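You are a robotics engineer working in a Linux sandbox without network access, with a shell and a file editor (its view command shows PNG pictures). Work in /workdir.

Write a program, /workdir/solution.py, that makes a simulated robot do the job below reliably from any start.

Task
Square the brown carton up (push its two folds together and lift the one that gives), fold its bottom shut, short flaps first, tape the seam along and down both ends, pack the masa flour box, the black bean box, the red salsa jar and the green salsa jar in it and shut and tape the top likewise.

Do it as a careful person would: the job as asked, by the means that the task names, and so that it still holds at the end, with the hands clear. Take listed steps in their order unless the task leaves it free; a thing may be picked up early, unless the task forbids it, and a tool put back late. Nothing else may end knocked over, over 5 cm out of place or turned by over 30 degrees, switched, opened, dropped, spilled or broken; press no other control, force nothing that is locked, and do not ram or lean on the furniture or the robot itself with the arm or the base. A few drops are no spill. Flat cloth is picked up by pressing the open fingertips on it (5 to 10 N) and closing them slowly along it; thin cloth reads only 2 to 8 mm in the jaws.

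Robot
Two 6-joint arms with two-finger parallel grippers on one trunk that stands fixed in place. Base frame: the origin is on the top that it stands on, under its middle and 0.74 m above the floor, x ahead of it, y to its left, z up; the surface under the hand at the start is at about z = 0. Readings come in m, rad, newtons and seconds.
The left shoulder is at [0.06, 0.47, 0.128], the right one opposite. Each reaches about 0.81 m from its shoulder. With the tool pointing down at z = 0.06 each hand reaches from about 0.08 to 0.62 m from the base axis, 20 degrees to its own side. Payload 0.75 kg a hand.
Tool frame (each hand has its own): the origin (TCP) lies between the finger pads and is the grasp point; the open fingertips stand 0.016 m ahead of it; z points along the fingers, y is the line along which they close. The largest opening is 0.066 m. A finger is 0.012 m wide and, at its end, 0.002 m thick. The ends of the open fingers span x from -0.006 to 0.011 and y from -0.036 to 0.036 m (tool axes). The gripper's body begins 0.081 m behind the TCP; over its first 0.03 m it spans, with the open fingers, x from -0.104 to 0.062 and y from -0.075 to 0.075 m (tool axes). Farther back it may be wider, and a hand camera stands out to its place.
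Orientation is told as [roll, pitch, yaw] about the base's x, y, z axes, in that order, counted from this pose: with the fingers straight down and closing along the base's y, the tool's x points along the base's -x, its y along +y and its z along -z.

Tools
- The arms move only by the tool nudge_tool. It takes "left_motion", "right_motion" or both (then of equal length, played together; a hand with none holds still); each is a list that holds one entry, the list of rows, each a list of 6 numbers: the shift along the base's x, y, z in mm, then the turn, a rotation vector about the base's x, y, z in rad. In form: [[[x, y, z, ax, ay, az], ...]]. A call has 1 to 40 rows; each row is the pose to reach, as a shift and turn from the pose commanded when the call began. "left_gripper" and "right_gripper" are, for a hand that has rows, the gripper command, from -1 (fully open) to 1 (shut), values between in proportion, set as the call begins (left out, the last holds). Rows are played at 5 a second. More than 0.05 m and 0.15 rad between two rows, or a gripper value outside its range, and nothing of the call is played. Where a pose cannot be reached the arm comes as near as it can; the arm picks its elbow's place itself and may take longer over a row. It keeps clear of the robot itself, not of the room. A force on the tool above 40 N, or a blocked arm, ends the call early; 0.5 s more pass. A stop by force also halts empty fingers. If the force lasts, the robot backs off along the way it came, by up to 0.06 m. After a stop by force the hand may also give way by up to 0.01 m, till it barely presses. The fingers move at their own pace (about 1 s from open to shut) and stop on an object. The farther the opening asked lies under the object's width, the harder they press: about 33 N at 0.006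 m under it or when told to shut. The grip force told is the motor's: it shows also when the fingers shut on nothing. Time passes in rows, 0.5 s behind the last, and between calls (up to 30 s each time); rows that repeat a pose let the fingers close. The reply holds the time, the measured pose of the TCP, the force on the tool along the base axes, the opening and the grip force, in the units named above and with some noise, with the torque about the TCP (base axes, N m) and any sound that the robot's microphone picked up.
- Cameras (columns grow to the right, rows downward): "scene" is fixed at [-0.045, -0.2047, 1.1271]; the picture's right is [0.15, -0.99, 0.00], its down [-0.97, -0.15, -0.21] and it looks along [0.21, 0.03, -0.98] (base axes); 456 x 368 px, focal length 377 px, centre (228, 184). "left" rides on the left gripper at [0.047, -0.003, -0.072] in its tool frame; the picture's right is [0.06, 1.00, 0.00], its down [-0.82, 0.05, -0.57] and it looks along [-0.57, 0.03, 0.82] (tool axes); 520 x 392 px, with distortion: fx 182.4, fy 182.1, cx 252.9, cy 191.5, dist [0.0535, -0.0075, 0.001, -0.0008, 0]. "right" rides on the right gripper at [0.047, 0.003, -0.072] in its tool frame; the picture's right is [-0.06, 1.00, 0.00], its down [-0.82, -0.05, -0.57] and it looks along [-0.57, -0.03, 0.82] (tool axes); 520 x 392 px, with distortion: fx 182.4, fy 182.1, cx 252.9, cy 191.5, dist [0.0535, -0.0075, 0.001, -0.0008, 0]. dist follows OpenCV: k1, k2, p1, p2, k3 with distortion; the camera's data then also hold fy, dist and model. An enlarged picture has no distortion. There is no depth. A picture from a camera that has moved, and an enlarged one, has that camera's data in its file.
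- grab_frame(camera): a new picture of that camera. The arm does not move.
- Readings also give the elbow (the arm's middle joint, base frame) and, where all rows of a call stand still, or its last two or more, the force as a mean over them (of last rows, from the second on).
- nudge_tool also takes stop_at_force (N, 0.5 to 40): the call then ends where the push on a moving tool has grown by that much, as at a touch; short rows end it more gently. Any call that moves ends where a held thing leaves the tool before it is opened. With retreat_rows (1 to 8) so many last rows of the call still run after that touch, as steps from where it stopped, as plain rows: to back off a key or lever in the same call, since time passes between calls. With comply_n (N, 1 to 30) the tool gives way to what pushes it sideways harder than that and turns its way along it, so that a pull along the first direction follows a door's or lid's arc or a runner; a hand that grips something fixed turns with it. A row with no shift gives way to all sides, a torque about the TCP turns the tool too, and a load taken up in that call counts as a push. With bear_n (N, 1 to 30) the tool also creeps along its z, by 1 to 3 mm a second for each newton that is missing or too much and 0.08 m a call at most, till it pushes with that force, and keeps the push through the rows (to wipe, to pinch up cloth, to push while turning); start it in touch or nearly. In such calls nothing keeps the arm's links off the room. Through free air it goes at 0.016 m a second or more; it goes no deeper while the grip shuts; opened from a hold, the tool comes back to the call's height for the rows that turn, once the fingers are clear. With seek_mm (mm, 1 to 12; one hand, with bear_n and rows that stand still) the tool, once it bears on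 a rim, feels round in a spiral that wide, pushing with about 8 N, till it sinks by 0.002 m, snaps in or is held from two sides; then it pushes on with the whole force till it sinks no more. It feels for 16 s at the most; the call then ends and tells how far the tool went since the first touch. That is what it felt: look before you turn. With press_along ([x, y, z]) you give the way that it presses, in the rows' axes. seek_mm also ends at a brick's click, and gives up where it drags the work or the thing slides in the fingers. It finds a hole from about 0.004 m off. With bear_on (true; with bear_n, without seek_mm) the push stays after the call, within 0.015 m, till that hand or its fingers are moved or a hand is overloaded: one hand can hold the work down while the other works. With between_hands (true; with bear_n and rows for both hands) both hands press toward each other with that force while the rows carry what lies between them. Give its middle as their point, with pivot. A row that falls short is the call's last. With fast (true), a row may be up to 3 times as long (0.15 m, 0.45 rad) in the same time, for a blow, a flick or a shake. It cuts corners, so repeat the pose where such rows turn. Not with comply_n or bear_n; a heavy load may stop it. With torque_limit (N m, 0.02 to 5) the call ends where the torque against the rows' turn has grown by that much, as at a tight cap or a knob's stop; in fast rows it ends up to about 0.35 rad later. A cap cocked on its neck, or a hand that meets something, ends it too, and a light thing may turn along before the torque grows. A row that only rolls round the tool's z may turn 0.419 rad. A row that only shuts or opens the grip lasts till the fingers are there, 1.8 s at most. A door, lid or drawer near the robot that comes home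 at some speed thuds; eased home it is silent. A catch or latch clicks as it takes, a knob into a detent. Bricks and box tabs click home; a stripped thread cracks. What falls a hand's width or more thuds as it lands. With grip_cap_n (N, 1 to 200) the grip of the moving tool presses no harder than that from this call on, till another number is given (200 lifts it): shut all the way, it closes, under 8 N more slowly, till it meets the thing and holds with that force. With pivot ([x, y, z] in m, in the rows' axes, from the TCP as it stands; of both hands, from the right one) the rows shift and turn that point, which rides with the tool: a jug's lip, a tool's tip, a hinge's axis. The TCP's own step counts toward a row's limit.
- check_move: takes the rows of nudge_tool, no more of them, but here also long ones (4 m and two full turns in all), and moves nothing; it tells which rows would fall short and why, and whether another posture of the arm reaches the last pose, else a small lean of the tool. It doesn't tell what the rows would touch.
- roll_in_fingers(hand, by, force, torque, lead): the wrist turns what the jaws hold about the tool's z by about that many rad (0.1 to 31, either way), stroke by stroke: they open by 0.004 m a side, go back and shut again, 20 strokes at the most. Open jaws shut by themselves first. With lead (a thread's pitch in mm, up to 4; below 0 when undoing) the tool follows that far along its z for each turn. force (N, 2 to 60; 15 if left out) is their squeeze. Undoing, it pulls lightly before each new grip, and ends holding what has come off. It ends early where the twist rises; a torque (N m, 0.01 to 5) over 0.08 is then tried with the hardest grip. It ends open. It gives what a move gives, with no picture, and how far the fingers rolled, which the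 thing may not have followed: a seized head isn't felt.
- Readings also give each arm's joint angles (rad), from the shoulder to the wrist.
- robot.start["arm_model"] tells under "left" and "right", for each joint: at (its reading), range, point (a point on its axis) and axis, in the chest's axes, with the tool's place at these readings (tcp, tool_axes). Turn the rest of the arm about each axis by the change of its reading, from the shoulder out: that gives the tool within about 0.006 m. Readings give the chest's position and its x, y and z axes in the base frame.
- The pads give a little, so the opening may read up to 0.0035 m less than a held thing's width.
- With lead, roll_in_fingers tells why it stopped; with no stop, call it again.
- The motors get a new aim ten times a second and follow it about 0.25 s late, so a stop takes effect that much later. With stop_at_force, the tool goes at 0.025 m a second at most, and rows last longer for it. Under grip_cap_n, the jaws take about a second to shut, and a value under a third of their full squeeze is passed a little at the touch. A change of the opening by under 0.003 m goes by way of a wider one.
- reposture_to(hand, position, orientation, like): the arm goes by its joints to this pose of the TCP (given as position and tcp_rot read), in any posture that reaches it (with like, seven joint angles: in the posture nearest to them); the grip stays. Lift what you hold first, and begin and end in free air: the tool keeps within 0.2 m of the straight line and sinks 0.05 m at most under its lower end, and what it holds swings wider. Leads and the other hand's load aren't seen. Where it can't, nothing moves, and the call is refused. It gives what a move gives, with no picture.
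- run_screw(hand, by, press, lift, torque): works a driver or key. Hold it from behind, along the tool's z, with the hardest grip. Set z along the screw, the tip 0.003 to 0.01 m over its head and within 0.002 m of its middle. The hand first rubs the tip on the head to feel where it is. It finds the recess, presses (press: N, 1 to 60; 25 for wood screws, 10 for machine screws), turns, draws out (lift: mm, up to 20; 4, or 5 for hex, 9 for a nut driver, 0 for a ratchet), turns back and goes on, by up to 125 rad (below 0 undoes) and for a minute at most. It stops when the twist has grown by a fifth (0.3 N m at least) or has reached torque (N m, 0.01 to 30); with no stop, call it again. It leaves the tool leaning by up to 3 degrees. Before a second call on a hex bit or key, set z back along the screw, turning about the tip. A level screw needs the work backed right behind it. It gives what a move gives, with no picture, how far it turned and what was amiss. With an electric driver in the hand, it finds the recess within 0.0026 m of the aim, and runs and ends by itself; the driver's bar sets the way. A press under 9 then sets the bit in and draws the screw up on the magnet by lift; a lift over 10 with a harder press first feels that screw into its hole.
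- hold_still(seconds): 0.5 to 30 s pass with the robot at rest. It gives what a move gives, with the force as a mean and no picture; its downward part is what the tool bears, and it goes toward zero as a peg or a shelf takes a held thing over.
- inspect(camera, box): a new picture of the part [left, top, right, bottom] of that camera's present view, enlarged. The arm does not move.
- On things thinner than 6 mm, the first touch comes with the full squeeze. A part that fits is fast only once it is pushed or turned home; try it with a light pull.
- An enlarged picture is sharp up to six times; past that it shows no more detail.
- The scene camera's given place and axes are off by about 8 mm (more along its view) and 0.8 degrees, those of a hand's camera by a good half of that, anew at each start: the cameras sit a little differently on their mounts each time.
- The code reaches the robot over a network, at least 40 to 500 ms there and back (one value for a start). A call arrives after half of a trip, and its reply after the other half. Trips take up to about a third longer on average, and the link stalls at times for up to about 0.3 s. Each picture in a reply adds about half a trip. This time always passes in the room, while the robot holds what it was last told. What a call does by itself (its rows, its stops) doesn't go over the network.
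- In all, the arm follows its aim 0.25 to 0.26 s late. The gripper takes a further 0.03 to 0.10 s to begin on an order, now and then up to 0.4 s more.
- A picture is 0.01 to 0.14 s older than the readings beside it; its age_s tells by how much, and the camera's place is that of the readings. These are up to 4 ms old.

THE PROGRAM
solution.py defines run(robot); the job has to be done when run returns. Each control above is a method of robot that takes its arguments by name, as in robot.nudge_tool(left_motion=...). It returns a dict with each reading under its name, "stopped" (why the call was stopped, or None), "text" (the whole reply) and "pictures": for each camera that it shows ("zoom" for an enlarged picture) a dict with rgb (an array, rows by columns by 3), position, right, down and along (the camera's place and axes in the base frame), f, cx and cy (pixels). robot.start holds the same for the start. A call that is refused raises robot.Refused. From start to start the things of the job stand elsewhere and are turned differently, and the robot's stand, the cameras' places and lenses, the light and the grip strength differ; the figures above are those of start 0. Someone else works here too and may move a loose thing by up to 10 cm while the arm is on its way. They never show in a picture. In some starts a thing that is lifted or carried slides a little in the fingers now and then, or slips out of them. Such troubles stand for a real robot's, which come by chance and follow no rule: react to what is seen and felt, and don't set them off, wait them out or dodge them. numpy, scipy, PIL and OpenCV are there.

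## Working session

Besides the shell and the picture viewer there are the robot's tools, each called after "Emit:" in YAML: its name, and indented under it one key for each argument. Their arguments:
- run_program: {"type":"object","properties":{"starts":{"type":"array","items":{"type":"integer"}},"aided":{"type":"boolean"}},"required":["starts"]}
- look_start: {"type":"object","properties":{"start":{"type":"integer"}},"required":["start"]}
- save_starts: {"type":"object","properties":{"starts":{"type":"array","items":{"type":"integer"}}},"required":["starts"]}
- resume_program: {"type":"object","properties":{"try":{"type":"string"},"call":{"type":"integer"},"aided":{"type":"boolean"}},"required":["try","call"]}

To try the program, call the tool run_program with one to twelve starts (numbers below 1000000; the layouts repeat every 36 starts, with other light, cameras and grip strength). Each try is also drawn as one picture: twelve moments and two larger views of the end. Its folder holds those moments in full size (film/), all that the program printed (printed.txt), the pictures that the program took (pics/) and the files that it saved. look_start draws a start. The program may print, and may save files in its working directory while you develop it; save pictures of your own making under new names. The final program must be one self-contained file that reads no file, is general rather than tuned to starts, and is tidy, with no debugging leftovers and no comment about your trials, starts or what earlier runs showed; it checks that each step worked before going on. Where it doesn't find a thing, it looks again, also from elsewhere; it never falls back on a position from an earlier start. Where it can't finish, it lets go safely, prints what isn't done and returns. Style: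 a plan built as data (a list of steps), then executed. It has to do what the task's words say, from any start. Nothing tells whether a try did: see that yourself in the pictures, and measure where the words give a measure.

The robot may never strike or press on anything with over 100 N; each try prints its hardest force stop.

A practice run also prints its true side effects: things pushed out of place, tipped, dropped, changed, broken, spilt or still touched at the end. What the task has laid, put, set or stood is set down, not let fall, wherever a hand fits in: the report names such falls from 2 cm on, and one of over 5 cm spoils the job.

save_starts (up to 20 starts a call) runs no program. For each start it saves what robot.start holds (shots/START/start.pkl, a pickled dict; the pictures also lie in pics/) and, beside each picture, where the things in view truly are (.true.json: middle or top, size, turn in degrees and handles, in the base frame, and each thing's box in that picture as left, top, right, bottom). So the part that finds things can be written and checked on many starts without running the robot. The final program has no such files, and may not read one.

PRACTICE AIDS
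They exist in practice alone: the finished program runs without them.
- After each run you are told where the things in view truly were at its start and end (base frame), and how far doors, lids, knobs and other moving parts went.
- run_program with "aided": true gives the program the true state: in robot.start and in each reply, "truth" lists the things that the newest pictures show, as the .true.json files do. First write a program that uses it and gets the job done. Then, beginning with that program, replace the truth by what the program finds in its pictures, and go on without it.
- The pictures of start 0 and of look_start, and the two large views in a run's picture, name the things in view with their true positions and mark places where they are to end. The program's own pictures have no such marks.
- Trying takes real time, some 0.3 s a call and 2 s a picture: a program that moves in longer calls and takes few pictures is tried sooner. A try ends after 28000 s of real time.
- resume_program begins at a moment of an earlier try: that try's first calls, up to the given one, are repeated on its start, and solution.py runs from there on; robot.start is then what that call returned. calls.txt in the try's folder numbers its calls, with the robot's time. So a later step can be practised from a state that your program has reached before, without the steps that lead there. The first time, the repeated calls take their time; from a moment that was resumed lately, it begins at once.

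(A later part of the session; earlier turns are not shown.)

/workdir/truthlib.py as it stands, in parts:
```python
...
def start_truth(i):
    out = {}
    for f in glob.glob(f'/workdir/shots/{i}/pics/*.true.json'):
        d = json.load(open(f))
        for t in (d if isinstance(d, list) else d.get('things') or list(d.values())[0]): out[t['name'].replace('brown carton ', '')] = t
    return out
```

```bash
cd /workdir && for f in dev/xh.py dev/e13.py dev/old/e9.py dev/old/e14.py dev/old/e19.py dev/old/tp.py dev/old/e30.py dev/old/pb.py dev/old/e32.py dev/old/e33.py; do echo "#### $f"; cat $f; done
```

```text
#### dev/xh.py


def down(p, yaw=0.0):
    return pose(p, rz(yaw) @ DOWN)

def hand(p, z, back):
    return pose(p, aim(z, back))

def best_yaw(arm, p, yaw, any_yaw=False):
    out = np.arctan2(*(p - SHOULDER[arm.side])[1::-1])
    return out if any_yaw else out + wrap(2 * (yaw - out)) / 2

def shift(T, *d):
    return pose(T[:3, 3] + (vec(*d) if len(d) == 3 else d[0]), T[:3, :3])

def carry(rig, arm, p, yaw, to, yaw2, jar):
    p, to = vec(p[0], p[1], 0.052), vec(to[0], to[1], 0.052)
    A, B = down(p, best_yaw(arm, p, yaw, jar)), down(to, best_yaw(arm, to, yaw2, jar))
    rig.swing({arm: shift(A, 0, 0, 0.07)}, {arm: OPEN}); rig.settle(arm)
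    rig.move(arm, A); show(arm, 'at')
    rig.grip(arm, 0); show(arm, 'grip')
    rig.move(arm, shift(A, 0, 0, 0.085))
    rig.swing({arm: shift(B, 0, 0, 0.085)})
    rig.move(arm, B); show(arm, 'put')
    rig.grip(arm, OPEN)
    rig.move(arm, shift(B, 0, 0, 0.07))

def tip(p, R):
    return pose(p - R[:, 2] * 0.016, R)

def gun_truth():
    g = TRUTH['red tape gun']
    h = np.array(g['handles'][0]); c = np.array(g['centre'])
    yaw = np.radians(g['yaw']); R = rz(yaw)
    return pose(vec(c[0], c[1], 0.03) + R @ vec(0.141, -0.055, 0), R)

def gun_at(p, t, lean):
    """Gun frame with roller centre p, travel t, handle leaning forward by lean from the vertical."""
    a = -(Z * np.cos(lean) + t * np.sin(lean)); k = np.cross(Z, t)
    return pose(p, np.column_stack([a, np.cross(k, a), k]))

def gun_grip(alpha, a, k=-0.006):
    return hand(vec(a, 0.037, k), vec(np.cos(alpha), 0, -np.sin(alpha)), -Z)

def gun_in_hand(arm, nsign=None):
    """Gun frame from the truth's two points and the pinch axis."""
    g = TRUTH['red tape gun']; h = np.array(g['handles'][0]); c = np.array(g['centre'])
    n = arm.T[:3, 1] * np.sign(arm.T[:3, 1] @ (c - h) if nsign is None else nsign)
    d = c - h; a = unit(d - n * (d @ n))
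    pitch = np.arctan2(d @ n, np.linalg.norm(d - n * (d @ n))) - np.arctan2(0.018, 0.093)
    R = np.column_stack([a, n, np.cross(a, n)])
    G = pose(h - R @ vec(-0.234, 0.037, 0), R)
    H = inv(G) @ arm.T
    print('  gun: roller', G[:3, 3], 'grip at', H[:3, 3], 'alpha %.1f pitch %.1f' % (np.degrees(np.arctan2(-H[2, 2], H[0, 2])), np.degrees(pitch)), 'gap', arm.gap)
    return G, H

def watch(rig, arm, eye, target, up=Z):
    """Puts the hand camera at eye, looking at target."""
    sight = unit(np.asarray(target) - eye)
    R = aim(sight, up) @ ry(0.607 - 0.3)
    rig.travel(arm, pose(eye - R @ vec(0.047, 0, -0.072), R))

def lying():
    """lf, direction to the right fold, wall angle: from the truth."""
    c = TRUTH.get('brown carton'); w = TRUTH['left wall']
    ax = -unit(np.array(w['axis']) * vec(1, 1, 0)); u = np.cross(ax, Z)
    p = np.array(w['pivot']); th = np.radians(w['now'])
    return p * vec(1, 1, 0) - u * 0.15 * np.cos(th), u, w['now']

def nose(p, R, d):
    """Hand pose whose fingertips' corner that leads along d is at p."""
    c = max((R @ vec(x, 0, 0.016) for x in (-0.006, 0.011)), key=lambda c: c @ d)
    return pose(p - c, R)

def el(d, e):
    return aim(d * np.cos(np.radians(e)) - Z * np.sin(np.radians(e)), -d * np.sin(np.radians(e)) - Z * np.cos(np.radians(e)))

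def tips(p, R):
    return pose(p - R @ vec(0.0035, 0, 0.017), R)

def finger(p, R, d, gap=OPEN):
    """Hand pose with the tip of the finger on the side of d at p."""
    return pose(p - R @ vec(0.0035, np.sign(R[:, 1] @ d) * (gap / 2 + 0.001), 0.017), R)

def carton_truth():
    """Frame at the walls' middle: x from the right wall to the left, z toward the top flaps."""
    g = lambda k: np.array(TRUTH[k]['centre'])
    l, r = g('left wall'), g('right wall')
    u = unit(l - r); h = np.array(TRUTH['left wall']['axis']) * -1.0; h = unit(h - u * (h @ u))
    return pose((l + r) / 2, np.column_stack([u, np.cross(h, u), h]))

def clamp_pose(c, d, roll, half, tilt=0.0):
    """Hand that points along d at the wall `half` before c; roll 0 has the camera below."""
    R = aim(d, -Z); axis = d * np.sign(d[1])
    R = rot(axis, roll) @ R @ ry(tilt)
    return tips(c - d * half, R)

def truth_boxes(rig):
    for k in ('masa flour box', 'black bean box', 'red salsa jar', 'green salsa jar', 'red tape gun', 'carton leaflet'):
        if k in TRUTH:
            t = TRUTH[k]
            rig.boxes[k] = (pose(t['centre'], rz(np.radians(t['yaw']))), np.array(t['size']) / 2)
#### dev/e13.py
D = np.radians
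def toward(d, e): return el(d, e)
def on_wall(p, R, d):
    return tips(p - d * 0.005 * abs(R[:, 0] @ d), R)
def heading(a): return vec(np.cos(a), np.sin(a), 0)
def swept(C, d, half, z, a, r, off=0.0, thick=0.003):
    a = D(a); d = C[:3, :3] @ d
    return C[:3, 3] + z * Z - d * half + r * (Z * np.cos(a) + d * np.sin(a)) + thick * (Z * np.sin(a) - d * np.cos(a)) + off * np.cross(Z, d)
def upright_truth():
    g = lambda k: np.array(TRUTH[k]['centre'])
    K = carton_truth(); u = K[:3, 0] * np.sign(K[0, 0])
    return pose(K[:3, 3], rz(np.arctan2(u[1], u[0])))
def clamped(c, yaw, roll, half, skew=0.0):
    u = heading(yaw)
    return [on_wall(c - d * half, rz(skew) @ rot(u, roll) @ aim(d, -Z), d) for d in (-u, u)]
def mover(rig):
    def go(*pairs, **k): rig.move_both([p[0] for p in pairs], [p[1] for p in pairs], **k); show(rig.left); show(rig.right)
    return go
def both_to(rig, way, gaps=(None, None), order=(0, 1)):
    for i in order: rig.travel((rig.left, rig.right)[i], *[w[i] for w in way], gap=gaps[i])
def truth_or(c, yaw): return pose(c, rz(yaw)) if DRY else upright_truth()
#### dev/old/e9.py
def run(robot):
    watchdog(600)
    rig, _ = begin(robot, 9, 118)
    L, R = rig.left, rig.right
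    C = vec(0.25, 0.03, 0.06)
    peek(rig, C, 0.2)
    lf, w, th = lying(); print(lf, w, th)
    rf = lf + 0.36 * w; hinge = lf + 0.21 * w
    def arc(r, a):
        a = np.radians(a)
        return hinge + 0.0037 * Z + r * (w * np.cos(a) + Z * np.sin(a))
    def edge(d, e): return aim(d * np.cos(np.radians(e)) - Z * np.sin(np.radians(e)), np.cross(w, Z))
    RL, RR = edge(w, 45), edge(-w, 60)
    l = lambda p: finger(p, RL, -w, 0.012); r = lambda p: finger(p, RR, w)
    rig.swing({L: l(lf - 0.025 * w + 0.05 * Z), R: r(rf + 0.025 * w + 0.05 * Z)}, {L: 0.012}); rig.settle(L, R)
    rig.move_both([l(lf - 0.012 * w + 0.003 * Z)], [r(rf + 0.012 * w + 0.009 * Z)]); rig.settle(L, R, within=0.0007); show(L); show(R)
    rig.move_both([l(lf + 0.004 * w + 0.003 * Z)], [r(rf - 0.005 * w + 0.009 * Z)], speed=0.03); show(L); show(R)
    rig.look('left', cube(lf, 0.015)); rig.look('right', cube(rf, 0.015))
    for a in (8, 14, 20, 26, 35):
        rig.move(R, r(arc(0.145, a)), speed=0.05); show(R)
        peek(rig, C, 0.2)
    if TRUTH['left wall']['now'] < 10 and 'dry' not in os.getcwd(): return
    rig.move(R, r(arc(0.145, 45)), r(arc(0.143, 60)), r(arc(0.14, 70)), r(arc(0.134, 80)), r(arc(0.12, 88)), r(arc(0.113, 93)), speed=0.05); show(R); show(L)
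    peek(rig, C, 0.2)
    save(rig)
    rig.move(L, shift(L.aimed, -0.12 * w + 0.01 * Z))
    peek(rig, C, 0.2)
    def press(a): return r(arc(0.15 - 0.036 / np.sin(np.radians(a)), a) + 0.003 * w)
    rig.move(R, press(105), press(115), press(125), speed=0.05); show(R)
    peek(rig, C, 0.2)
    rig.move(R, press(115), press(105), r(arc(0.14, 90)), r(arc(0.17, 70)), r(arc(0.19, 50)), speed=0.08)
    peek(rig, C, 0.2)
    rig.call('hold_still', seconds=5)
    peek(rig, C, 0.2)
    print(lying())
    save(rig)
#### dev/old/e14.py
def run(robot):
    watchdog(600)
    rig, _ = begin(robot, 24, 148)
    L, R = rig.left, rig.right; go = mover(rig)
    truth_boxes(rig)
    C = carton_truth(); c, u = C[:3, 3], C[:3, 0]; yaw = np.arctan2(u[1], u[0])
    rig.boxes['carton'] = (C, vec(0.118, 0.078, 0.126))
    spot = vec(0.24, 0.0, 0.127); y1 = D(80); y2 = D(15)
    way = [clamped(c + 0.02 * Z, yaw, 0, 0.145), clamped(c + 0.005 * Z, yaw, 0, 0.13), clamped(c + 0.005 * Z, yaw, 0, 0.102),
           clamped(c + 0.09 * Z, yaw, 0, 0.102)] + [clamped(spot + 0.045 * Z, y1, D(r), 0.102) for r in (30, 60, 90)] + [clamped(spot, y1, D(90), 0.102), clamped(spot, y1, D(90), 0.14)]
    C = pose(spot, rz(y1))
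    def flaps(a, e, r=0.05): return [tips(swept(C, d, 0.105, 0.047, a, r, thick=0.005), el(C[:3, :3] @ d, e)) for d in (-X, X)]
    crease = [flaps(-40, 25)] + [flaps(a, 35 + 0.2 * a) for a in np.linspace(-10, 105, 9)]
    both_to(rig, way + crease, (OPEN, OPEN), (1, 0))
    QUIET.add('carton')
    go(way[1]); rig.settle(L, R)
    go(way[2], speed=0.04)
    go(*way[3:-2], speed=0.1)
    go(*way[-2:], speed=0.05)
    peek(rig, spot, 0.2)
    go(*crease[:2]); go(*crease[2:], speed=0.08); peek(rig, spot, 0.2)
    way = [clamped(spot, y1, D(90), 0.135), clamped(spot, y1, D(90), 0.102)] + [clamped(spot + 0.012 * Z, y1 + (y2 - y1) * s, D(90), 0.102, D(35) * s) for s in np.linspace(0, 1, 7)] + [clamped(spot, y2, D(90), 0.102, D(35)), clamped(spot, y2, D(90), 0.13, D(35))]
    go(*crease[::-1], way[0]); peek(rig, spot, 0.2)
    go(way[1], speed=0.04); go(*way[2:-2], speed=0.1); go(*way[-2:], speed=0.05)
    peek(rig, spot, 0.2)
    C = truth_or(spot, y2); print(C)
    rig.boxes['carton'] = (C, vec(0.108, 0.078, 0.126))
    save(rig, extra=C)
    shut(rig, C)

def shut(rig, C):
    L, R = rig.left, rig.right; go = mover(rig); spot = C[:3, 3]
    f, s = C[:3, 0], C[:3, 1]
    def near(a, r, tilt, side, up=0): return finger(swept(C, X, 0.105, 0.047, a, r, thick=0.003 + 0.007 * np.cos(D(a))) - side * s + up * Z, el(s, 90 - tilt), -f)
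    def far(a, r, tilt, side, up=0): return finger(swept(C, -X, 0.105, 0.047, a, r, thick=0.003 + 0.001 * np.cos(D(a))) + side * s + up * Z, el(-s, 90 - tilt), -f)
    way = [(far(-12, 0.058, 24, 0, 0.035), near(-12, 0.058, 24, 0, 0.035))]
    for a, rl, rr, tilt, side in ((-12, 58, 58, 24, 0), (0, 58, 58, 24, 0), (15, 56, 58, 24, 0), (30, 54, 58, 24, 0), (45, 50, 58, 22, 0), (60, 45, 58, 14, 12), (75, 38, 58, 5, 22), (90, 32, 58, 0, 25)):
        way.append((far(a, rl / 1000, tilt, side / 1000 * 1.5), near(a, rr / 1000, tilt, side / 1000 * 0.8)))
    way += [(far(96, 0.032, 0, 0.038), near(88, 0.071, 0, 0.02)), (far(96, 0.032, 0, 0.038), near(95, 0.071, 0, 0.02))]
    both_to(rig, way)
    go(way[1]); rig.settle(L, R)
    go(*way[2:7], speed=0.06); peek(rig, spot + 0.05 * Z, 0.17)
    go(*way[7:], speed=0.06); peek(rig, spot + 0.05 * Z, 0.17)
    rig.move(L, shift(L.aimed, 0.03 * Z + 0.02 * f), far(0, 0.07, 15, 0.038, 0.02)); peek(rig, spot + 0.05 * Z, 0.17)
    save(rig, extra=C)
    def long(d, a, r, along, e=35, up=0): return tips(swept(C, d, 0.075, 0.051, a, r) + along * f + up * Z - 0.004 * (C[:3, :3] @ d) * np.cos(D(a)), el(C[:3, :3] @ d, e))
    way = [long(-Y, a, 0.055 - 0.00015 * a, 0.02, 19) for a in np.linspace(-30, 92, 12)]
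    rig.travel(L, *way)
    rig.move(L, *way[1:7], speed=0.06); show(R); show(L); peek(rig, spot + 0.05 * Z, 0.17)
    rig.move(L, *way[7:], speed=0.06); show(R); show(L); peek(rig, spot + 0.05 * Z, 0.17)
    save(rig, extra=C)
#### dev/old/e19.py
def side_grip(a=-0.175, k=-0.004): return hand(vec(a, 0.037, k), -Z, -X)
def raised(G, angle, up=0.0):
    edge = at(G, vec(0.012, 0, -0.029)); Rn = rot(G[:3, 1], angle)
    return pose(edge + Rn @ (G[:3, 3] - edge) + up * Z, Rn @ G[:3, :3])
def shut(rig, C):
    L, R = rig.left, rig.right; go = mover(rig); spot = C[:3, 3]
    f, s = C[:3, 0], C[:3, 1]
    pk = lambda: peek(rig, spot + 0.05 * Z, 0.17)
    def far(a, up=0): return finger(swept(C, -X, 0.105, 0.046, a, 0.069, thick=0.001) + 0.02 * s + up * Z, el(-s, 90), f)
    def near(a, up=0): return finger(swept(C, X, 0.105, 0.046, a, 0.035, thick=0.001) - 0.038 * s + up * Z, el(s, 90), f)
    way = [(far(40, 0.03), shift(near(30, 0.04), -0.02 * f)), (far(42), near(35)), (far(55), near(55)), (far(70), near(75, -0.002)), (far(82), near(96, -0.006)), (far(90, -0.014), near(96, -0.008))]
    both_to(rig, way)
    go(way[1]); rig.settle(L, R)
    go(*way[2:], speed=0.05); pk()
    rig.move(R, near(55), shift(near(35, 0.045), -0.012 * f)); pk()
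    rig.move(L, far(90, -0.026), speed=0.05); show(L)
    def long(d, a, r, along, e=35, up=0): return tips(swept(C, d, 0.075, 0.05, a, r, thick=0.004) + along * f + up * Z, el(C[:3, :3] @ d, e))
    way = [long(Y, a, np.interp(a, (45, 90), (0.064, 0.05)), 0.0, 18) for a in np.linspace(-25, 102, 12)]
    rig.travel(R, *way)
    for w in (way[1:5], way[5:7], way[7:]):
        rig.move(R, *w, speed=0.06); show(R); show(L); pk()
    save(rig, extra=C)
    rig.move(L, shift(L.aimed, 0.06 * Z), shift(L.aimed, 0.125 * Z + 0.03 * s))
    brace = lambda out: on_wall(at(C, vec(0, -0.078 - out, 0.025)), el(s, 15), s)
    rig.move(R, shift(R.aimed, 0.035 * Z - 0.02 * s), shift(R.aimed, 0.04 * Z - 0.08 * s), brace(0.02), brace(0)); show(R); pk()
    way = [long(-Y, a, 0.058, 0.0, 60) for a in np.linspace(-30, 102, 12)]
    rig.travel(L, shift(way[0], 0.04 * Z), *way)
    rig.move(L, *way[:7], speed=0.06); show(R); show(L); pk()
    rig.move(L, *way[7:], speed=0.06); show(R); show(L); pk()
    rig.move(L, *way[-2:5:-1], shift(way[6], 0.04 * Z))
    rig.move(R, brace(0.05)); pk()
    save(rig, extra=C)
    C = truth_or(spot, D(16)); f, s = C[:3, 0], C[:3, 1]
    Rs = aim(-Z * np.cos(D(7)) + f * np.sin(D(7)), f)
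    way = [tips(at(C, vec(-0.055, 0, 0.053 + h)), Rs) for h in (0.07, 0.05, -0.016)]
    rig.travel(L, *way); rig.settle(L)
    rig.move(L, *way[1:], speed=0.05); show(L); pk()
    save(rig, extra=C)
def fetch(rig, C):
    L, R = rig.left, rig.right; f, s = C[:3, 0], C[:3, 1]
    G = gun_truth(); H = side_grip()
    way = [shift(G @ H, 0.07 * Z), G @ H] + [raised(G, D(a), 0.001) @ H for a in range(15, 61, 15)] + [shift(raised(G, D(65), 0.04), 0, 0.04, 0) @ H, shift(raised(G, D(90), 0.1), 0, 0.25, 0) @ H]
    work = [gun_at(at(C, vec(0.12, -0.1, 0.08)), -f, D(-5)) @ H]
    rig.travel(R, *way, *work, gap=0.05); rig.settle(R)
    rig.move(R, way[1], speed=0.08); rig.grip(R, 0); show(R)
    R.burden = vec(-0.06, 0, 0, 0.3)
    rig.move(R, *way[2:], *work, speed=0.1); show(R)
    peek(rig, R.T[:3, 3] - 0.05 * Z, 0.2)
    return gun_in_hand(R)[1]
#### dev/old/tp.py
def taper(rig, C, H):
    R = rig.right; f, s = C[:3, 0], C[:3, 1]
    QUIET.update(['carton', 'red tape gun', 'carton leaflet'])
    R.burden = vec(-0.06, 0, 0, 0.45)
    def g(x, y, z, lean, F=0, a=90, tilt=0, yaw=0):
        n = f * np.cos(D(a)) + Z * np.sin(D(a))
        G = gun_at(at(C, vec(x, y, z)) - F * 0.001 * (n @ f) * f, -f, D(lean))
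        G[:3, :3] = rz(D(yaw)) @ rot(-f, D(tilt)) @ G[:3, :3]
        return R.pressing(G @ H, -F * n, inv(H)[:3, 3])
    def go(*w, speed=0.04, spin=0.4, say=True):
        rig.move(R, *[g(*p) for p in w], speed=speed, spin=spin); G = inv(C) @ R.T @ inv(H)
        if say or "rip" in rig.heard: print(COUNT[0], np.round(w[-1], 3).tolist(), np.round(G[:3, 3] * 1000, 1), 'tilt %.1f' % np.degrees(G[2, 2]), R.force, R.gap)
    return go
def where(rig, C, H):
    G = inv(C) @ rig.right.T @ inv(H); return np.round(G[:3, 3] * 1000, 1)
#### dev/old/e30.py
def run(robot):
    watchdog(800)
    rig, (C, H) = begin(robot, 37, 207)
    L, R = rig.left, rig.right; f, s = C[:3, 0], C[:3, 1]; spot = C[:3, 3]
    go = taper(rig, C, H)
    rig.boxes['carton'] = (C, vec(0.108, 0.078, 0.055))
    T = shift(L.aimed, 0.015 * Z); rig.move(L, L.pressing(T, -17 * Z), speed=0.05); show(L)
    Yc = lambda x: 0.0065 - 0.022 * x
    last = [None]
    def hop(x, z, lean, a, F):
        n = vec(np.cos(D(a)), np.sin(D(a))) * 0.006
        for dy, more in ((0, 0), (-0.007, 1), (0.007, 1)):
            y = Yc(x) + dy
            up = (x + n[0], y, z + n[1], lean)
            go(*([last[0]] if last[0] else []), up, (x, y, z, lean, F + more, a), speed=0.06); last[0] = up
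            if 'rip' in rig.heard: return
    go((0.14, 0.004, 0.07, -5), (0.135, 0.004, 0.003, -15), speed=0.1); rig.settle(R)
    for z in (0.003, 0.016, 0.028, 0.041): hop(0.12, z, -15, 0, 4)
    go(last[0], (0.126, 0.004, 0.058, -10), (0.12, 0.004, 0.075, -5), (0.098, 0.004, 0.073, -5)); last[0] = None
    xs = 0.09625 - 0.0175 * np.arange(12)
    for x in xs[:5]: hop(x, 0.066, -5, 90, 5)
    peek(rig, spot + 0.05 * Z, 0.17)
    save(rig, extra=(C, H))
    rig.move(L, shift(T, 0.008 * Z), speed=0.05)
    rig.move(L, shift(L.aimed, 0.03 * Z + 0.01 * s), shift(L.aimed, 0.07 * Z + 0.18 * s))
    for x in xs[5:]: hop(x, 0.066, np.interp(x, (-0.1, 0.02), (30, -5)), 90, 5)
    way = [tips(at(C, vec(0.05, 0, 0.054 + h)), aim(-Z, -f)) for h in (0.05, 0.01, -0.001)]; way[-1] = L.pressing(way[-1], -14 * Z)
    rig.travel(L, *way); rig.move(L, *way[1:], speed=0.05); show(L)
    y = Yc(-0.11)
    go(last[0], (-0.1, y, 0.075, 35), (-0.126, y, 0.072, 50), (-0.127, y, 0.045, 55)); last[0] = None
    for z in (0.041, 0.028, 0.016, 0.003): hop(-0.12, z, 55, 180, 4)
    go((-0.135, y, 0, 55), (-0.145, y, 0, 30), (-0.16, y, 0, 15));  go((-0.16, y - 0.12, 0.05, 15))
    rig.move(L, way[0])
    rig.boxes['carton'] = (C, vec(0.125, 0.095, 0.07))
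    watch(rig, L, at(C, vec(0.26, 0.16, 0.10)), at(C, vec(0.1, 0, 0.03))); peek(rig, at(C, vec(0.09, 0, 0.03)), 0.08, 'left')
    peek(rig, spot + 0.05 * Z, 0.13)
    save(rig, extra=(C, H))
#### dev/old/pb.py
def put_back(rig, G, H):
    R = rig.right
    way = [shift(G @ H, 0.07 * Z), shift(G @ H, 0.001 * Z)] + [raised(G, D(a), 0.002) @ H for a in range(15, 61, 15)] + [shift(raised(G, D(65), 0.04), 0, 0.04, 0) @ H, shift(raised(G, D(90), 0.1), 0, 0.25, 0) @ H]
    rig.move(R, *way[:0:-1], speed=0.1); show(R)
    R.burden = np.zeros(4)
    rig.grip(R, 0.05); rig.move(R, way[0])
#### dev/old/e32.py
def run(robot):
    watchdog(800)
    rig, (C, H) = begin(robot, 55, 252)
    L, R = rig.left, rig.right; f, s = C[:3, 0], C[:3, 1]; spot = C[:3, 3]; go = mover(rig)
    yaw = D(-87); G = pose(vec(0.328, -0.435, 0.03) + rz(yaw) @ vec(0.141, -0.055, 0), rz(yaw))
    put_back(rig, G, H)
    peek(rig, G[:3, 3], 0.2); truth_boxes(rig); QUIET.update(['carton', 'red tape gun'])
    rig.boxes['red tape gun'] = (pose((0.328, -0.435, 0.03), rz(yaw)), vec(0.155, 0.065, 0.03))
    rig.boxes['carton'] = (C, vec(0.108, 0.078, 0.126))
    save(rig, extra=C)
    def held(c, roll, e, half):
        Q = rot(s, D(roll)); out = []
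        for d in (-s, s):
            Rh = aim(d, Z) @ ry(D(-e))
            out.append(on_wall(c + Q @ (-0.005 * Z) - d * half, Q @ Rh, d))
        return out
    up = lambda z: vec(*spot[:2], z); high = up(0.185)
    way = [held(spot, 0, 15, 0.11), held(spot, 0, 15, 0.074), held(high, 0, 0, 0.074)] + [held(high, r, 0, 0.074) for r in range(30, 181, 30)]
    land = [held(up(z), 180, -15, 0.074) for z in (0.1, 0.08, 0.07, 0.062, 0.056, 0.053)] + [held(up(0.053), 180, -15, 0.10)]
    both_to(rig, way + land, (OPEN, OPEN), (1, 0)); rig.settle(L, R)
    go(way[1], speed=0.04); go(*way[2:], speed=0.1); peek(rig, spot, 0.2)
    for w in land: go(w, speed=0.05); print(TRUTH['brown carton']['centre'])
    peek(rig, spot, 0.2)
    C = pose(up(0.052), C[:3, :3]) if DRY else upright_truth(); f, s = C[:3, 0], C[:3, 1]; print(C)
    rig.boxes['carton'] = (C, vec(0.108, 0.078, 0.126))
    save(rig, extra=C)
    for axis, half, z, back, end in ((Y, 0.075, 0.051, s, -90), (X, 0.105, 0.047, -f, -52)):
        def flaps(a, h=0): return [tips(swept(C, d, half, z, a, 0.058, thick=-0.006) + h * Z, aim(-Z * np.cos(D(t)) + (C[:3, :3] @ d) * np.sin(D(t)), back)) for d, t in ((-axis, 15 if axis is Y else 0), (axis, 22 if axis is Y else 15))]
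        way = [flaps(15, 0.035)] + [flaps(a) for a in np.linspace(15, end, 8)]
        if axis is Y: both_to(rig, way)
        else: both_to(rig, way, order=(0, 1))
        rig.settle(L, R); print(L.q, R.q)
        go(*way[1:], speed=0.06); print(L.q, R.q)
        go(*way[-2:2:-1], way[0]); peek(rig, spot, 0.2)
        rig.travel(R, REST['right'])
    C = C if DRY else upright_truth(); f, s = C[:3, 0], C[:3, 1]; print(C)
    save(rig, extra=C)
    for name, x, y, back, w in (('masa flour box', -0.05, -0.021, -f, 0.045), ('black bean box', 0.052, -0.019, -f, 0.04), ('red salsa jar', -0.044, 0.039, s, 0.054), ('green salsa jar', 0.044, 0.039, s, 0.054)):
        t = TRUTH[name]; h = t['size'][2]; p = vec(*t['centre'][:2], h - 0.001); del rig.boxes[name]
        A = down(p, best_yaw(L, p, D(t['yaw']), 'jar' in name))
        B = pose(at(C, vec(x, y, -0.044 + h - 0.001)), aim(-Z, back))
        over = pose(at(C, vec(x * 0.6, 0.1, 0.195)), rot(f, D(-15)) @ B[:3, :3])
        into = [over, shift(B, 0.105 * Z + 0.02 * s), shift(B, 0.08 * Z), B]
        rig.travel(L, shift(A, 0.05 * Z), A, gap=OPEN); rig.settle(L); rig.move(L, A, speed=0.08); rig.grip(L, 0); show(L, name)
        L.burden = vec(0, 0, 0.035, 0.2)
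        rig.move(L, shift(A, 0.17 * Z)); rig.travel(L, *into); rig.move(L, *into[1:-1], speed=0.1); rig.settle(L); show(L)
        rig.move(L, B, speed=0.06); show(L); L.burden = np.zeros(4)
        rig.grip(L, w + 0.005); rig.move(L, *into[-2::-1]); rig.travel(L, REST['left'])
        peek(rig, spot, 0.2); print(at(inv(C), TRUTH[name]['centre']), TRUTH[name]['yaw'], TRUTH[name].get('tilt'))
    save(rig, extra=C if DRY else upright_truth())
#### dev/old/e33.py
def run(robot):
    watchdog(800)
    rig, C = begin(robot, 57, 342)
    L, R = rig.left, rig.right; f, s = C[:3, 0], C[:3, 1]; spot = C[:3, 3]; go = mover(rig)
    print(C); QUIET.update(['carton', 'red tape gun'])
    pk = lambda: peek(rig, spot + 0.05 * Z, 0.17)
    def far(a, up=0, r=0.069, y=0.02): return finger(swept(C, -X, 0.105, 0.046, a, r, thick=0.001) + y * s + up * Z, el(-s, 90), f)
    def near(a, up=0, r=0.035, y=0.038): return finger(swept(C, X, 0.105, 0.046, a, r, thick=0.001) - y * s + up * Z, el(s, 90), f)
    way = [(far(-30, 0.035, 0.06), near(-22, 0.035, 0.06)), (far(-30, 0, 0.06), near(-22, 0, 0.06)), (far(-10, 0, 0.058, 0.01), near(-10, 0, 0.058)), (far(15, 0, 0.06, 0.01), near(10, 0, 0.05)),
           (far(42, 0, 0.065), near(35, 0, 0.04)), (far(55), near(55)), (far(70), near(75, -0.002)), (far(82), near(96, -0.006)), (far(90, -0.014), near(96, -0.008))]
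    both_to(rig, way)
    rig.settle(L, R); go(way[1], speed=0.06); pk()
    go(*way[2:5], speed=0.05); pk()
    go(*way[5:], speed=0.05); pk()
    rig.move(R, near(55), shift(near(35, 0.045), -0.012 * f)); pk()
    rig.move(L, far(90, -0.026), speed=0.05); show(L)
    def long(d, a, r, along, e=35, up=0): return tips(swept(C, d, 0.075, 0.05, a, r, thick=0.004) + along * f + up * Z, el(C[:3, :3] @ d, e))
    way = [long(Y, a, np.interp(a, (45, 90), (0.06, 0.05)), 0.0, 18) for a in np.linspace(-65, 102, 14)]
    rig.boxes['carton'] = (C @ pose((0, 0, 0)), vec(0.125, 0.125, 0.12))
    rig.travel(R, shift(way[0], -0.02 * s), *way)
    for w in (way[:7], way[7:]):
        rig.move(R, *w, speed=0.06); show(R); show(L); pk()
    save(rig, extra=C)
    hold = long(Y, 90, 0.045, 0.0, 18, -0.002); rig.move(R, R.pressing(hold, -12 * Z), speed=0.05)
    rig.move(L, shift(L.aimed, 0.06 * Z), shift(L.aimed, 0.125 * Z + 0.03 * s))
    way = [long(-Y, a, 0.056, 0.0, np.interp(a, (-60, 0), (62, 62))) for a in np.linspace(-70, 102, 14)]
    rig.travel(L, shift(way[0], 0.06 * Z + 0.02 * s), shift(way[0], 0.02 * s), *way)
    rig.move(L, shift(way[0], 0.02 * s), *way[:7], speed=0.06); show(R); show(L); pk()
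    rig.move(L, *way[7:], speed=0.06); show(R); show(L); pk()
    rig.move(L, *way[-2:7:-1], shift(way[8], 0.04 * Z)); pk()
    Rs = aim(-Z * np.cos(D(7)) + f * np.sin(D(7)), f)
    way = [tips(at(C, vec(-0.055, 0, 0.053 + h)), Rs) for h in (0.07, 0.05, -0.001)]; way[-1] = L.pressing(way[-1], -17 * Z)
    rig.boxes['carton'] = (C, vec(0.108, 0.078, 0.1))
    rig.travel(L, *way); rig.settle(L)
    rig.move(L, *way[1:], speed=0.05); show(L); pk()
    rig.move(R, shift(hold, 0.015 * Z), shift(hold, 0.04 * Z - 0.08 * s)); pk()
    save(rig, extra=C)
```

```bash
cd /workdir && cat dry.py; cat lib.py truthlib.py pr.sh mont.py; ls runs | tail -5; ls runs/057*/ | head -30; python3 -c "
import json,glob
print(open(glob.glob('shots/0/pics/*scene*.true.json')[0]).read()[:6000])"
```

```text
#!/usr/bin/env python3
"""Kinematic dry run of solution.py (experiments with truth from a checkpoint): reach errors only."""
import sys, os, pickle, numpy as np, runpy, io, contextlib
os.makedirs('/workdir/tmp/dry', exist_ok=True); os.chdir('/workdir/tmp/dry')
g = {'__name__': 'sol'}; exec(compile(open('/workdir/solution.py').read(), '/workdir/solution.py', 'exec'), g)
start = pickle.load(open('/workdir/shots/0/start.pkl', 'rb'))
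class Robot:
    start = start
    class Refused(Exception): pass
def call(self, name, **args):
    g['COUNT'][0] += 1
    if name == 'nudge_tool':
        for a in self.arms.values():
            a.raw = a.goal - a.offset; a.told = g['fk'](a.side, a.raw)
        return {'text': '', 'stopped': None}
    if name == 'reposture_to': return {}
    cam = args.get('camera', 'scene')
    return {'pictures': {cam: start['pictures'][cam], 'zoom': start['pictures'][cam]}, 'text': '', 'stopped': None}
g['Rig'].call = call
g['save'] = lambda *a, **k: None
out = io.StringIO()
try:
    with contextlib.redirect_stdout(out):
        g['run'](Robot())
    print(out.getvalue() if len(sys.argv) > 1 else '\n'.join(l for l in out.getvalue().split('\n') if '~~' in l), '\ndry run OK, calls', g['COUNT'][0])
except BaseException as e:
    import traceback
    print(out.getvalue() if len(sys.argv) > 1 else '')
    print('Error', repr(e), [(f.lineno, f.line[:90]) for f in traceback.extract_tb(e.__traceback__)[1:3]])
"""Offline access to the solution's parts."""
import os, signal, pickle, time
_src = ''.join(open('/workdir/dev/' + f).read() for f in open('/workdir/dev/parts.txt').read().split())
open('/workdir/tmp/lib_src', 'w').write(_src)
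exec(compile(_src, '/workdir/tmp/lib_src', 'exec'))
np.set_printoptions(precision=4, suppress=True, linewidth=170); D = np.radians
from lib import *
import json, glob, pickle
def start_truth(i):
    out = {}
    for f in glob.glob(f'/workdir/shots/{i}/pics/*.true.json'):
        d = json.load(open(f))
        for t in (d if isinstance(d, list) else d.get('things') or list(d.values())[0]): out[t['name'].replace('brown carton ', '')] = t
    return out
#!/bin/bash
d=$(ls -d /workdir/runs/* | tail -1); cut -c1-${2:-175} $d/printed.txt | head -${1:-40}
#!/usr/bin/env python3
"""mont.py run pattern cols width [first:last:step] -> tmp/m.png"""
import sys, glob, cv2, numpy as np, os
run = sorted(glob.glob(f'/workdir/runs/{sys.argv[1]}*'))[-1] if sys.argv[1]!='last' else sorted(glob.glob('/workdir/runs/*'))[-1]
fs=[]
for pat in sys.argv[2].split(','):
    fs += glob.glob(f'{run}/pics/*{pat}*.png') if not pat.startswith('/') else glob.glob(f'{run}{pat}')
fs=sorted(set(fs), key=lambda f:(int(''.join(c for c in os.path.basename(f).split('_')[0] if c.isdigit()) or 0),f))
cols, w = int(sys.argv[3]), int(sys.argv[4])
if len(sys.argv) > 5:
    a=sys.argv[5]
    if ':' in a: fs = fs[slice(*[int(x) if x else None for x in a.split(':')])]
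    elif '-' in a:
        lo,hi=map(int,a.split('-')); fs=[f for f in fs if lo<=int(os.path.basename(f).split('_')[0])<=hi]
    else: fs=[f for f in fs if int(os.path.basename(f).split('_')[0]) in map(int,a.split(','))]
h = int(w * 0.78)
ims = []
for f in fs:
    im = cv2.resize(cv2.imread(f), (w, h), interpolation=cv2.INTER_AREA)
    cv2.putText(im, os.path.basename(f)[:-4], (3, 14), 0, 0.5, (0, 0, 255), 1)
    ims.append(im)
while len(ims) % cols: ims.append(np.zeros((h, w, 3), np.uint8))
cv2.imwrite('/workdir/tmp/m.png', np.vstack([np.hstack(ims[i:i + cols]) for i in range(0, len(ims), cols)]))
print(run, len(fs))
059_start12
059_start2
059_start5
059_start7
059_start9
calls.txt
ck256.pkl
ck275.pkl
ck294.pkl
ck342.pkl
film
film.png
log.pkl
pics
printed.txt
solution.py
{"time_s": 0.0, "things": [{"name": "masa flour box", "centre": [0.235, 0.176, 0.038], "size": [0.085, 0.045, 0.075], "yaw": 149.0, "tilt": 0, "foot_top_z": [0.0, 0.075], "box": [97, 134, 134, 171]}, {"name": "brown carton inside", "top": [0.012, -0.191, 0.079], "size": [0.198, 0.138], "yaw": -89.0}, {"name": "black bean box", "centre": [0.312, -0.132, 0.033], "size": [0.07, 0.04, 0.065], "yaw": 86.0, "tilt": 0, "foot_top_z": [0.0, 0.065], "box": [208, 133, 234, 156]}, {"name": "red salsa jar", "centre": [0.41, 0.084, 0.036], "size": [0.054, 0.054, 0.072], "yaw": 130.0, "tilt": 0, "foot_top_z": [0.0, 0.072], "box": [147, 91, 168, 116]}, {"name": "green salsa jar", "centre": [0.223, -0.033, 0.036], "size": [0.054, 0.054, 0.072], "yaw": 179.0, "tilt": 0, "foot_top_z": [0.0, 0.072], "box": [173, 156, 194, 179]}, {"name": "red tape gun", "centre": [0.328, -0.435, 0.029], "size": [0.307, 0.125, 0.058], "yaw": -87.0, "tilt": 0, "foot_top_z": [0.0, 0.058], "handles": [[0.305, -0.343, 0.029]], "box": [270, 134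, 366, 182]}, {"name": "brown carton back top flap", "centre": [0.147, -0.339, 0.011], "handles": [[0.177, -0.339, 0.011]], "moves": "turns", "axis": [-0.01, 1.0, 0.0], "pivot": [0.109, -0.34, 0.011], "now": 0.0, "shut_open": [90.0, 0.0], "box": [246, 192, 317, 227]}, {"name": "brown carton back wall", "centre": [0.058, -0.34, 0.011], "moves": "turns", "axis": [-1.0, -0.01, 0.0], "pivot": [0.059, -0.445, 0.009], "now": 178.0, "shut_open": [90.0, 0.0], "box": [240, 217, 310, 262]}, {"name": "brown carton front top flap", "centre": [0.145, -0.189, 0.002], "handles": [[0.175, -0.189, 0.002]], "moves": "turns", "axis": [0.01, -1.0, 0.0], "pivot": [0.107, -0.19, 0.002], "now": 0.0, "shut_open": [90.0, 0.0], "box": [200, 186, 249, 217]}, {"name": "brown carton left top flap", "centre": [0.141, -0.159, 0.008], "handles": [[0.171, -0.159, 0.008]], "moves": "turns", "axis": [-0.01, 1.0, -0.03], "pivot": [0.103, -0.16, 0.008], "now": 0.0, "shut_open": [90.0, 0.0], "box": [196, 187, 247, 218]}, {"name": "brown carton back bottom flap", "centre": [-0.031, -0.341, 0.011], "handles": [[-0.06, -0.376, 0.011]], "moves": "turns", "axis": [0.01, -1.0, 0.0], "pivot": [0.007, -0.341, 0.011], "now": 0.0, "shut_open": [90.0, 0.0], "box": [238, 252, 311, 288]}, {"name": "carton leaflet", "centre": [0.603, -0.216, 0.133], "size": [0.42, 0.193, 0.265], "yaw": -76.0, "tilt": 0, "foot_top_z": [0.0, 0.265], "box": [188, 0, 345, 100]}, {"name": "brown carton left wall", "centre": [0.056, -0.16, 0.008], "moves": "turns", "axis": [-1.0, -0.01, 0.0], "pivot": [0.057, -0.235, 0.009], "now": 2.0, "shut_open": [90.0, 0.0], "box": [189, 211, 244, 250]}]}
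```

View /workdir/start0/pics/000_scene.png

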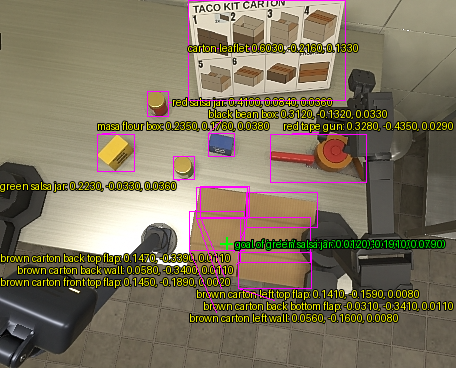

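```bash
cd /workdir && python3 - <<'E'
from truthlib import *
for i in range(18):
    t=start_truth(i); g=t.get('red tape gun'); l=t.get('carton leaflet')
    print(i, g and (g['centre'], g['yaw']), l and (l['centre'][:2], l['yaw']), sorted(k for k in t if 'wall' in k))
E
cut -c1-190 runs/055*/printed.txt | tail -32; grep -h '^\[' runs/035*/printed.txt | grep -v ' p \[' | cut -c1-200 | head -20
```

```text
0 ([0.328, -0.435, 0.029], -87.0) ([0.603, -0.216], -76.0) ['back wall', 'left wall']
1 ([0.324, -0.428, 0.029], -88.0) ([0.599, -0.258], -105.0) ['back wall']
2 ([0.315, -0.444, 0.029], -86.0) ([0.531, -0.3], -90.0) ['back wall', 'left wall']
3 ([0.316, -0.372, 0.029], -87.0) ([0.553, -0.331], -83.0) ['back wall', 'left wall']
4 ([0.315, -0.444, 0.029], -86.0) ([0.531, -0.3], -90.0) ['back wall', 'left wall']
5 ([0.312, -0.425, 0.029], -90.0) ([0.574, -0.317], -108.0) ['back wall', 'left wall']
6 ([0.278, -0.497, 0.029], -81.0) ([0.479, -0.291], -89.0) ['back wall', 'left wall']
7 ([0.315, -0.443, 0.029], -86.0) ([0.531, -0.3], -90.0) ['back wall']
8 ([0.341, -0.451, 0.029], -85.0) ([0.572, -0.201], -85.0) ['back wall', 'left wall']
9 ([0.293, -0.318, 0.029], -87.0) ([0.525, -0.193], -99.0) ['back wall']
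10 ([0.325, -0.51, 0.029], -91.0) ([0.56, -0.367], -92.0) ['back wall']
11 ([0.315, -0.443, 0.029], -86.0) ([0.531, -0.3], -90.0) ['back wall']
12 ([0.286, -0.384, 0.029], -83.0) ([0.502, -0.249], -96.0) ['back wall', 'left wall']
13 ([0.315, -0.443, 0.029], -86.0) ([0.531, -0.3], -90.0) ['back wall', 'left wall']
14 ([0.319, -0.416, 0.029], -86.0) ([0.609, -0.216], -88.0) ['back wall', 'left wall']
15 ([0.284, -0.395, 0.029], -82.0) ([0.485, -0.303], -91.0) ['back wall', 'left wall']
16 ([0.325, -0.411, 0.029], -84.0) ([0.571, -0.289], -76.0) ['back wall', 'left wall']
17 ([0.265, -0.393, 0.029], -86.0) ([0.481, -0.25], -90.0) []
   !! 230 ['heard: rip']
230 [-0.026, 0.007, 0.066, 8.49, 5.0, 90.0] [-23.4   8.2  65.5] tilt -0.0 [-0.3  0.8  2.2] 0.0215
   !! 231 ['heard: rip']
231 [-0.044, 0.007, 0.066, 13.594, 5.0, 90.0] [-41.3   7.7  65.6] tilt 0.1 [1.6 1.  4.3] 0.0215
   !! 232 ['heard: rip']
232 [-0.061, 0.008, 0.066, 18.698, 5.0, 90.0] [-58.5   8.7  64.9] tilt 0.3 [1.8 1.9 4.7] 0.0215
233 [-0.079, 0.008, 0.066, 23.802, 5.0, 90.0] [-79.6   9.9  65. ] tilt 0.2 [-0.4 -0.1  0.9] 0.0215
   !! 234 ['heard: rip']
234 [-0.079, 0.001, 0.066, 23.802, 6.0, 90.0] [-77.5   1.8  65. ] tilt 0.2 [-1.5 -0.3  2.1] 0.0215
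235 [-0.096, 0.009, 0.066, 28.906, 5.0, 90.0] [-95.8  10.2  64.8] tilt 0.3 [-0.5  0.8  2.5] 0.0215
   !! 236 ['heard: rip']
236 [-0.096, 0.002, 0.066, 28.906, 6.0, 90.0] [-96.7   3.1  64.5] tilt 0.1 [-1.1  0.2  4.3] 0.0215
[238]  left p [0.2961 0.0157 0.1936] err [ 0.9 -2.2 16.2] [-2.1 -1.1  0.2] F [ 4.4 -8.  19.4] gap 0.0655 0.0
239 [-0.127, 0.009, 0.045, 55.0] [-127.2   12.    49.2] tilt -0.5 [1.1 1.1 1.5] 0.0215
   !! 240 ['heard: rip']
240 [-0.12, 0.009, 0.041, 55.0, 4.0, 180.0] [-118.1   13.7   44.8] tilt -0.7 [-5.4 -9.1 -5. ] 0.0219
   !! 241 ['heard: rip']
241 [-0.12, 0.009, 0.028, 55.0, 4.0, 180.0] [-116.6   14.1   31.3] tilt -0.7 [-5.9 -8.8 -6. ] 0.0219
242 [-0.12, 0.009, 0.016, 55.0, 4.0, 180.0] [-116.5   14.    19. ] tilt -0.7 [-6.  -9.4 -4.9] 0.0219
243 [-0.12, 0.002, 0.016, 55.0, 5.0, 180.0] [-115.3    8.3   21.3] tilt -1.1 [-7.3 -8.  -3.3] 0.022
   ~~ 244 right {'pole': 4}
244 [-0.12, 0.016, 0.016, 55.0, 5.0, 180.0] [-114.7   19.    18.6] tilt -0.6 [-4.8 -8.9 -5.2] 0.0221
   ~~ 245 right {'pole': 4}
245 [-0.12, 0.009, 0.003, 55.0, 4.0, 180.0] [-114.4   13.4    7.1] tilt -0.7 [-5.6 -7.7 -4.5] 0.0221
   !! 246 ['heard: rip']
246 [-0.12, 0.002, 0.003, 55.0, 5.0, 180.0] [-114.2    7.3    7.9] tilt -1.1 [-6.3 -8.6 -4.7] 0.0221
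247 [-0.16, 0.009, 0.0, 15.0] [-159.1   10.9    3. ] tilt -0.0 [-4.1 -7.5 -7.4] 0.0224
   !! 248 ['heard: snap']
248 [-0.16, -0.111, 0.05, 15.0] [-159.3 -111.1   51.6] tilt 0.1 [ 1.5  4.9 -4.9] 0.0222
[251]  backB=90 backW=90 frontB=90 leftB=90 leftW=90 rightB=90 rightW=90 [('brown carton', [0.223, 0.076, 0.127], -164.0, 90)]
[252]  backB=90 backW=90 frontB=90 leftB=90 leftW=90 rightB=90 rightW=90 [('brown carton', [0.223, 0.076, 0.127], -164.0, 90)]
## saved  call 252
[[ 0.9626 -0.271   0.      0.24  ]
[0.0078 0.0163 0.0641] [-0.0036 -0.0574  0.0714]
[193]  backB=85 backT=2 backW=90 frontB=81 frontT=15 leftB=89 leftW=89 rightB=89 rightT=0 rightW=89 [('brown carton', [0.222, 0.093, 0.124], -164.0, 89)]
[195]  backB=46 backT=2 backW=90 frontB=81 frontT=7 leftB=89 leftW=89 rightB=89 rightT=0 rightW=89 [('brown carton', [0.224, 0.086, 0.126], -164.0, 90)]
[197]  backB=46 backT=2 backW=90 frontB=80 frontT=7 leftB=89 leftW=89 rightB=89 rightT=0 rightW=89 [('brown carton', [0.224, 0.086, 0.126], -164.0, 90)]
[[-0.0523  0.9986  0.      0.2717]
[205]  backB=46 backT=2 backW=90 frontB=80 frontT=7 leftB=89 leftW=89 rightB=89 rightT=0 rightW=89 [('brown carton', [0.224, 0.086, 0.126], -164.0, 90)]
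[208]  backB=46 backT=2 backW=90 frontB=80 frontT=7 leftB=89 leftW=89 rightB=89 rightT=0 rightW=89 [('brown carton', [0.224, 0.086, 0.126], -164.0, 90)]
[211]  backB=46 backT=2 backW=90 frontB=80 frontT=7 leftB=89 leftW=89 rightB=88 rightT=0 rightW=89 [('brown carton', [0.224, 0.086, 0.126], -164.0, 90)]
```

```bash
cd /workdir && ls runs/055*/pics | tail; ls runs/03[5-9]*/pics/*right* runs/04*/pics/*right* 2>/dev/null | head; ./mont.py 055 zoom 3 500 -3:
```

```text
257_zoom.json
257_zoom.png
276_zoom.json
276_zoom.png
305_zoom.json
305_zoom.png
306_zoom.json
306_zoom.png
runs/035_start0/pics/247_right.json
runs/035_start0/pics/247_right.png
runs/035_start0/pics/250_right.json
runs/035_start0/pics/250_right.png
runs/035_start0/pics/252_right.json
runs/035_start0/pics/252_right.png
runs/035_start0/pics/255_right.json
runs/035_start0/pics/255_right.png
runs/035_start0/pics/259_right.json
runs/035_start0/pics/259_right.png
/workdir/runs/055_start0 3
```

```bash
cd /workdir && ./mont.py 035 right 3 480 -3: && cp tmp/m.png tmp/m1.png && ./mont.py 055 zoom 3 480 -3: && python3 -c "
import cv2,numpy as np
cv2.imwrite('tmp/m.png',np.vstack([cv2.imread('tmp/m1.png'),cv2.imread('tmp/m.png')]))"
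```

```text
/workdir/runs/035_start0 3
/workdir/runs/055_start0 3
```

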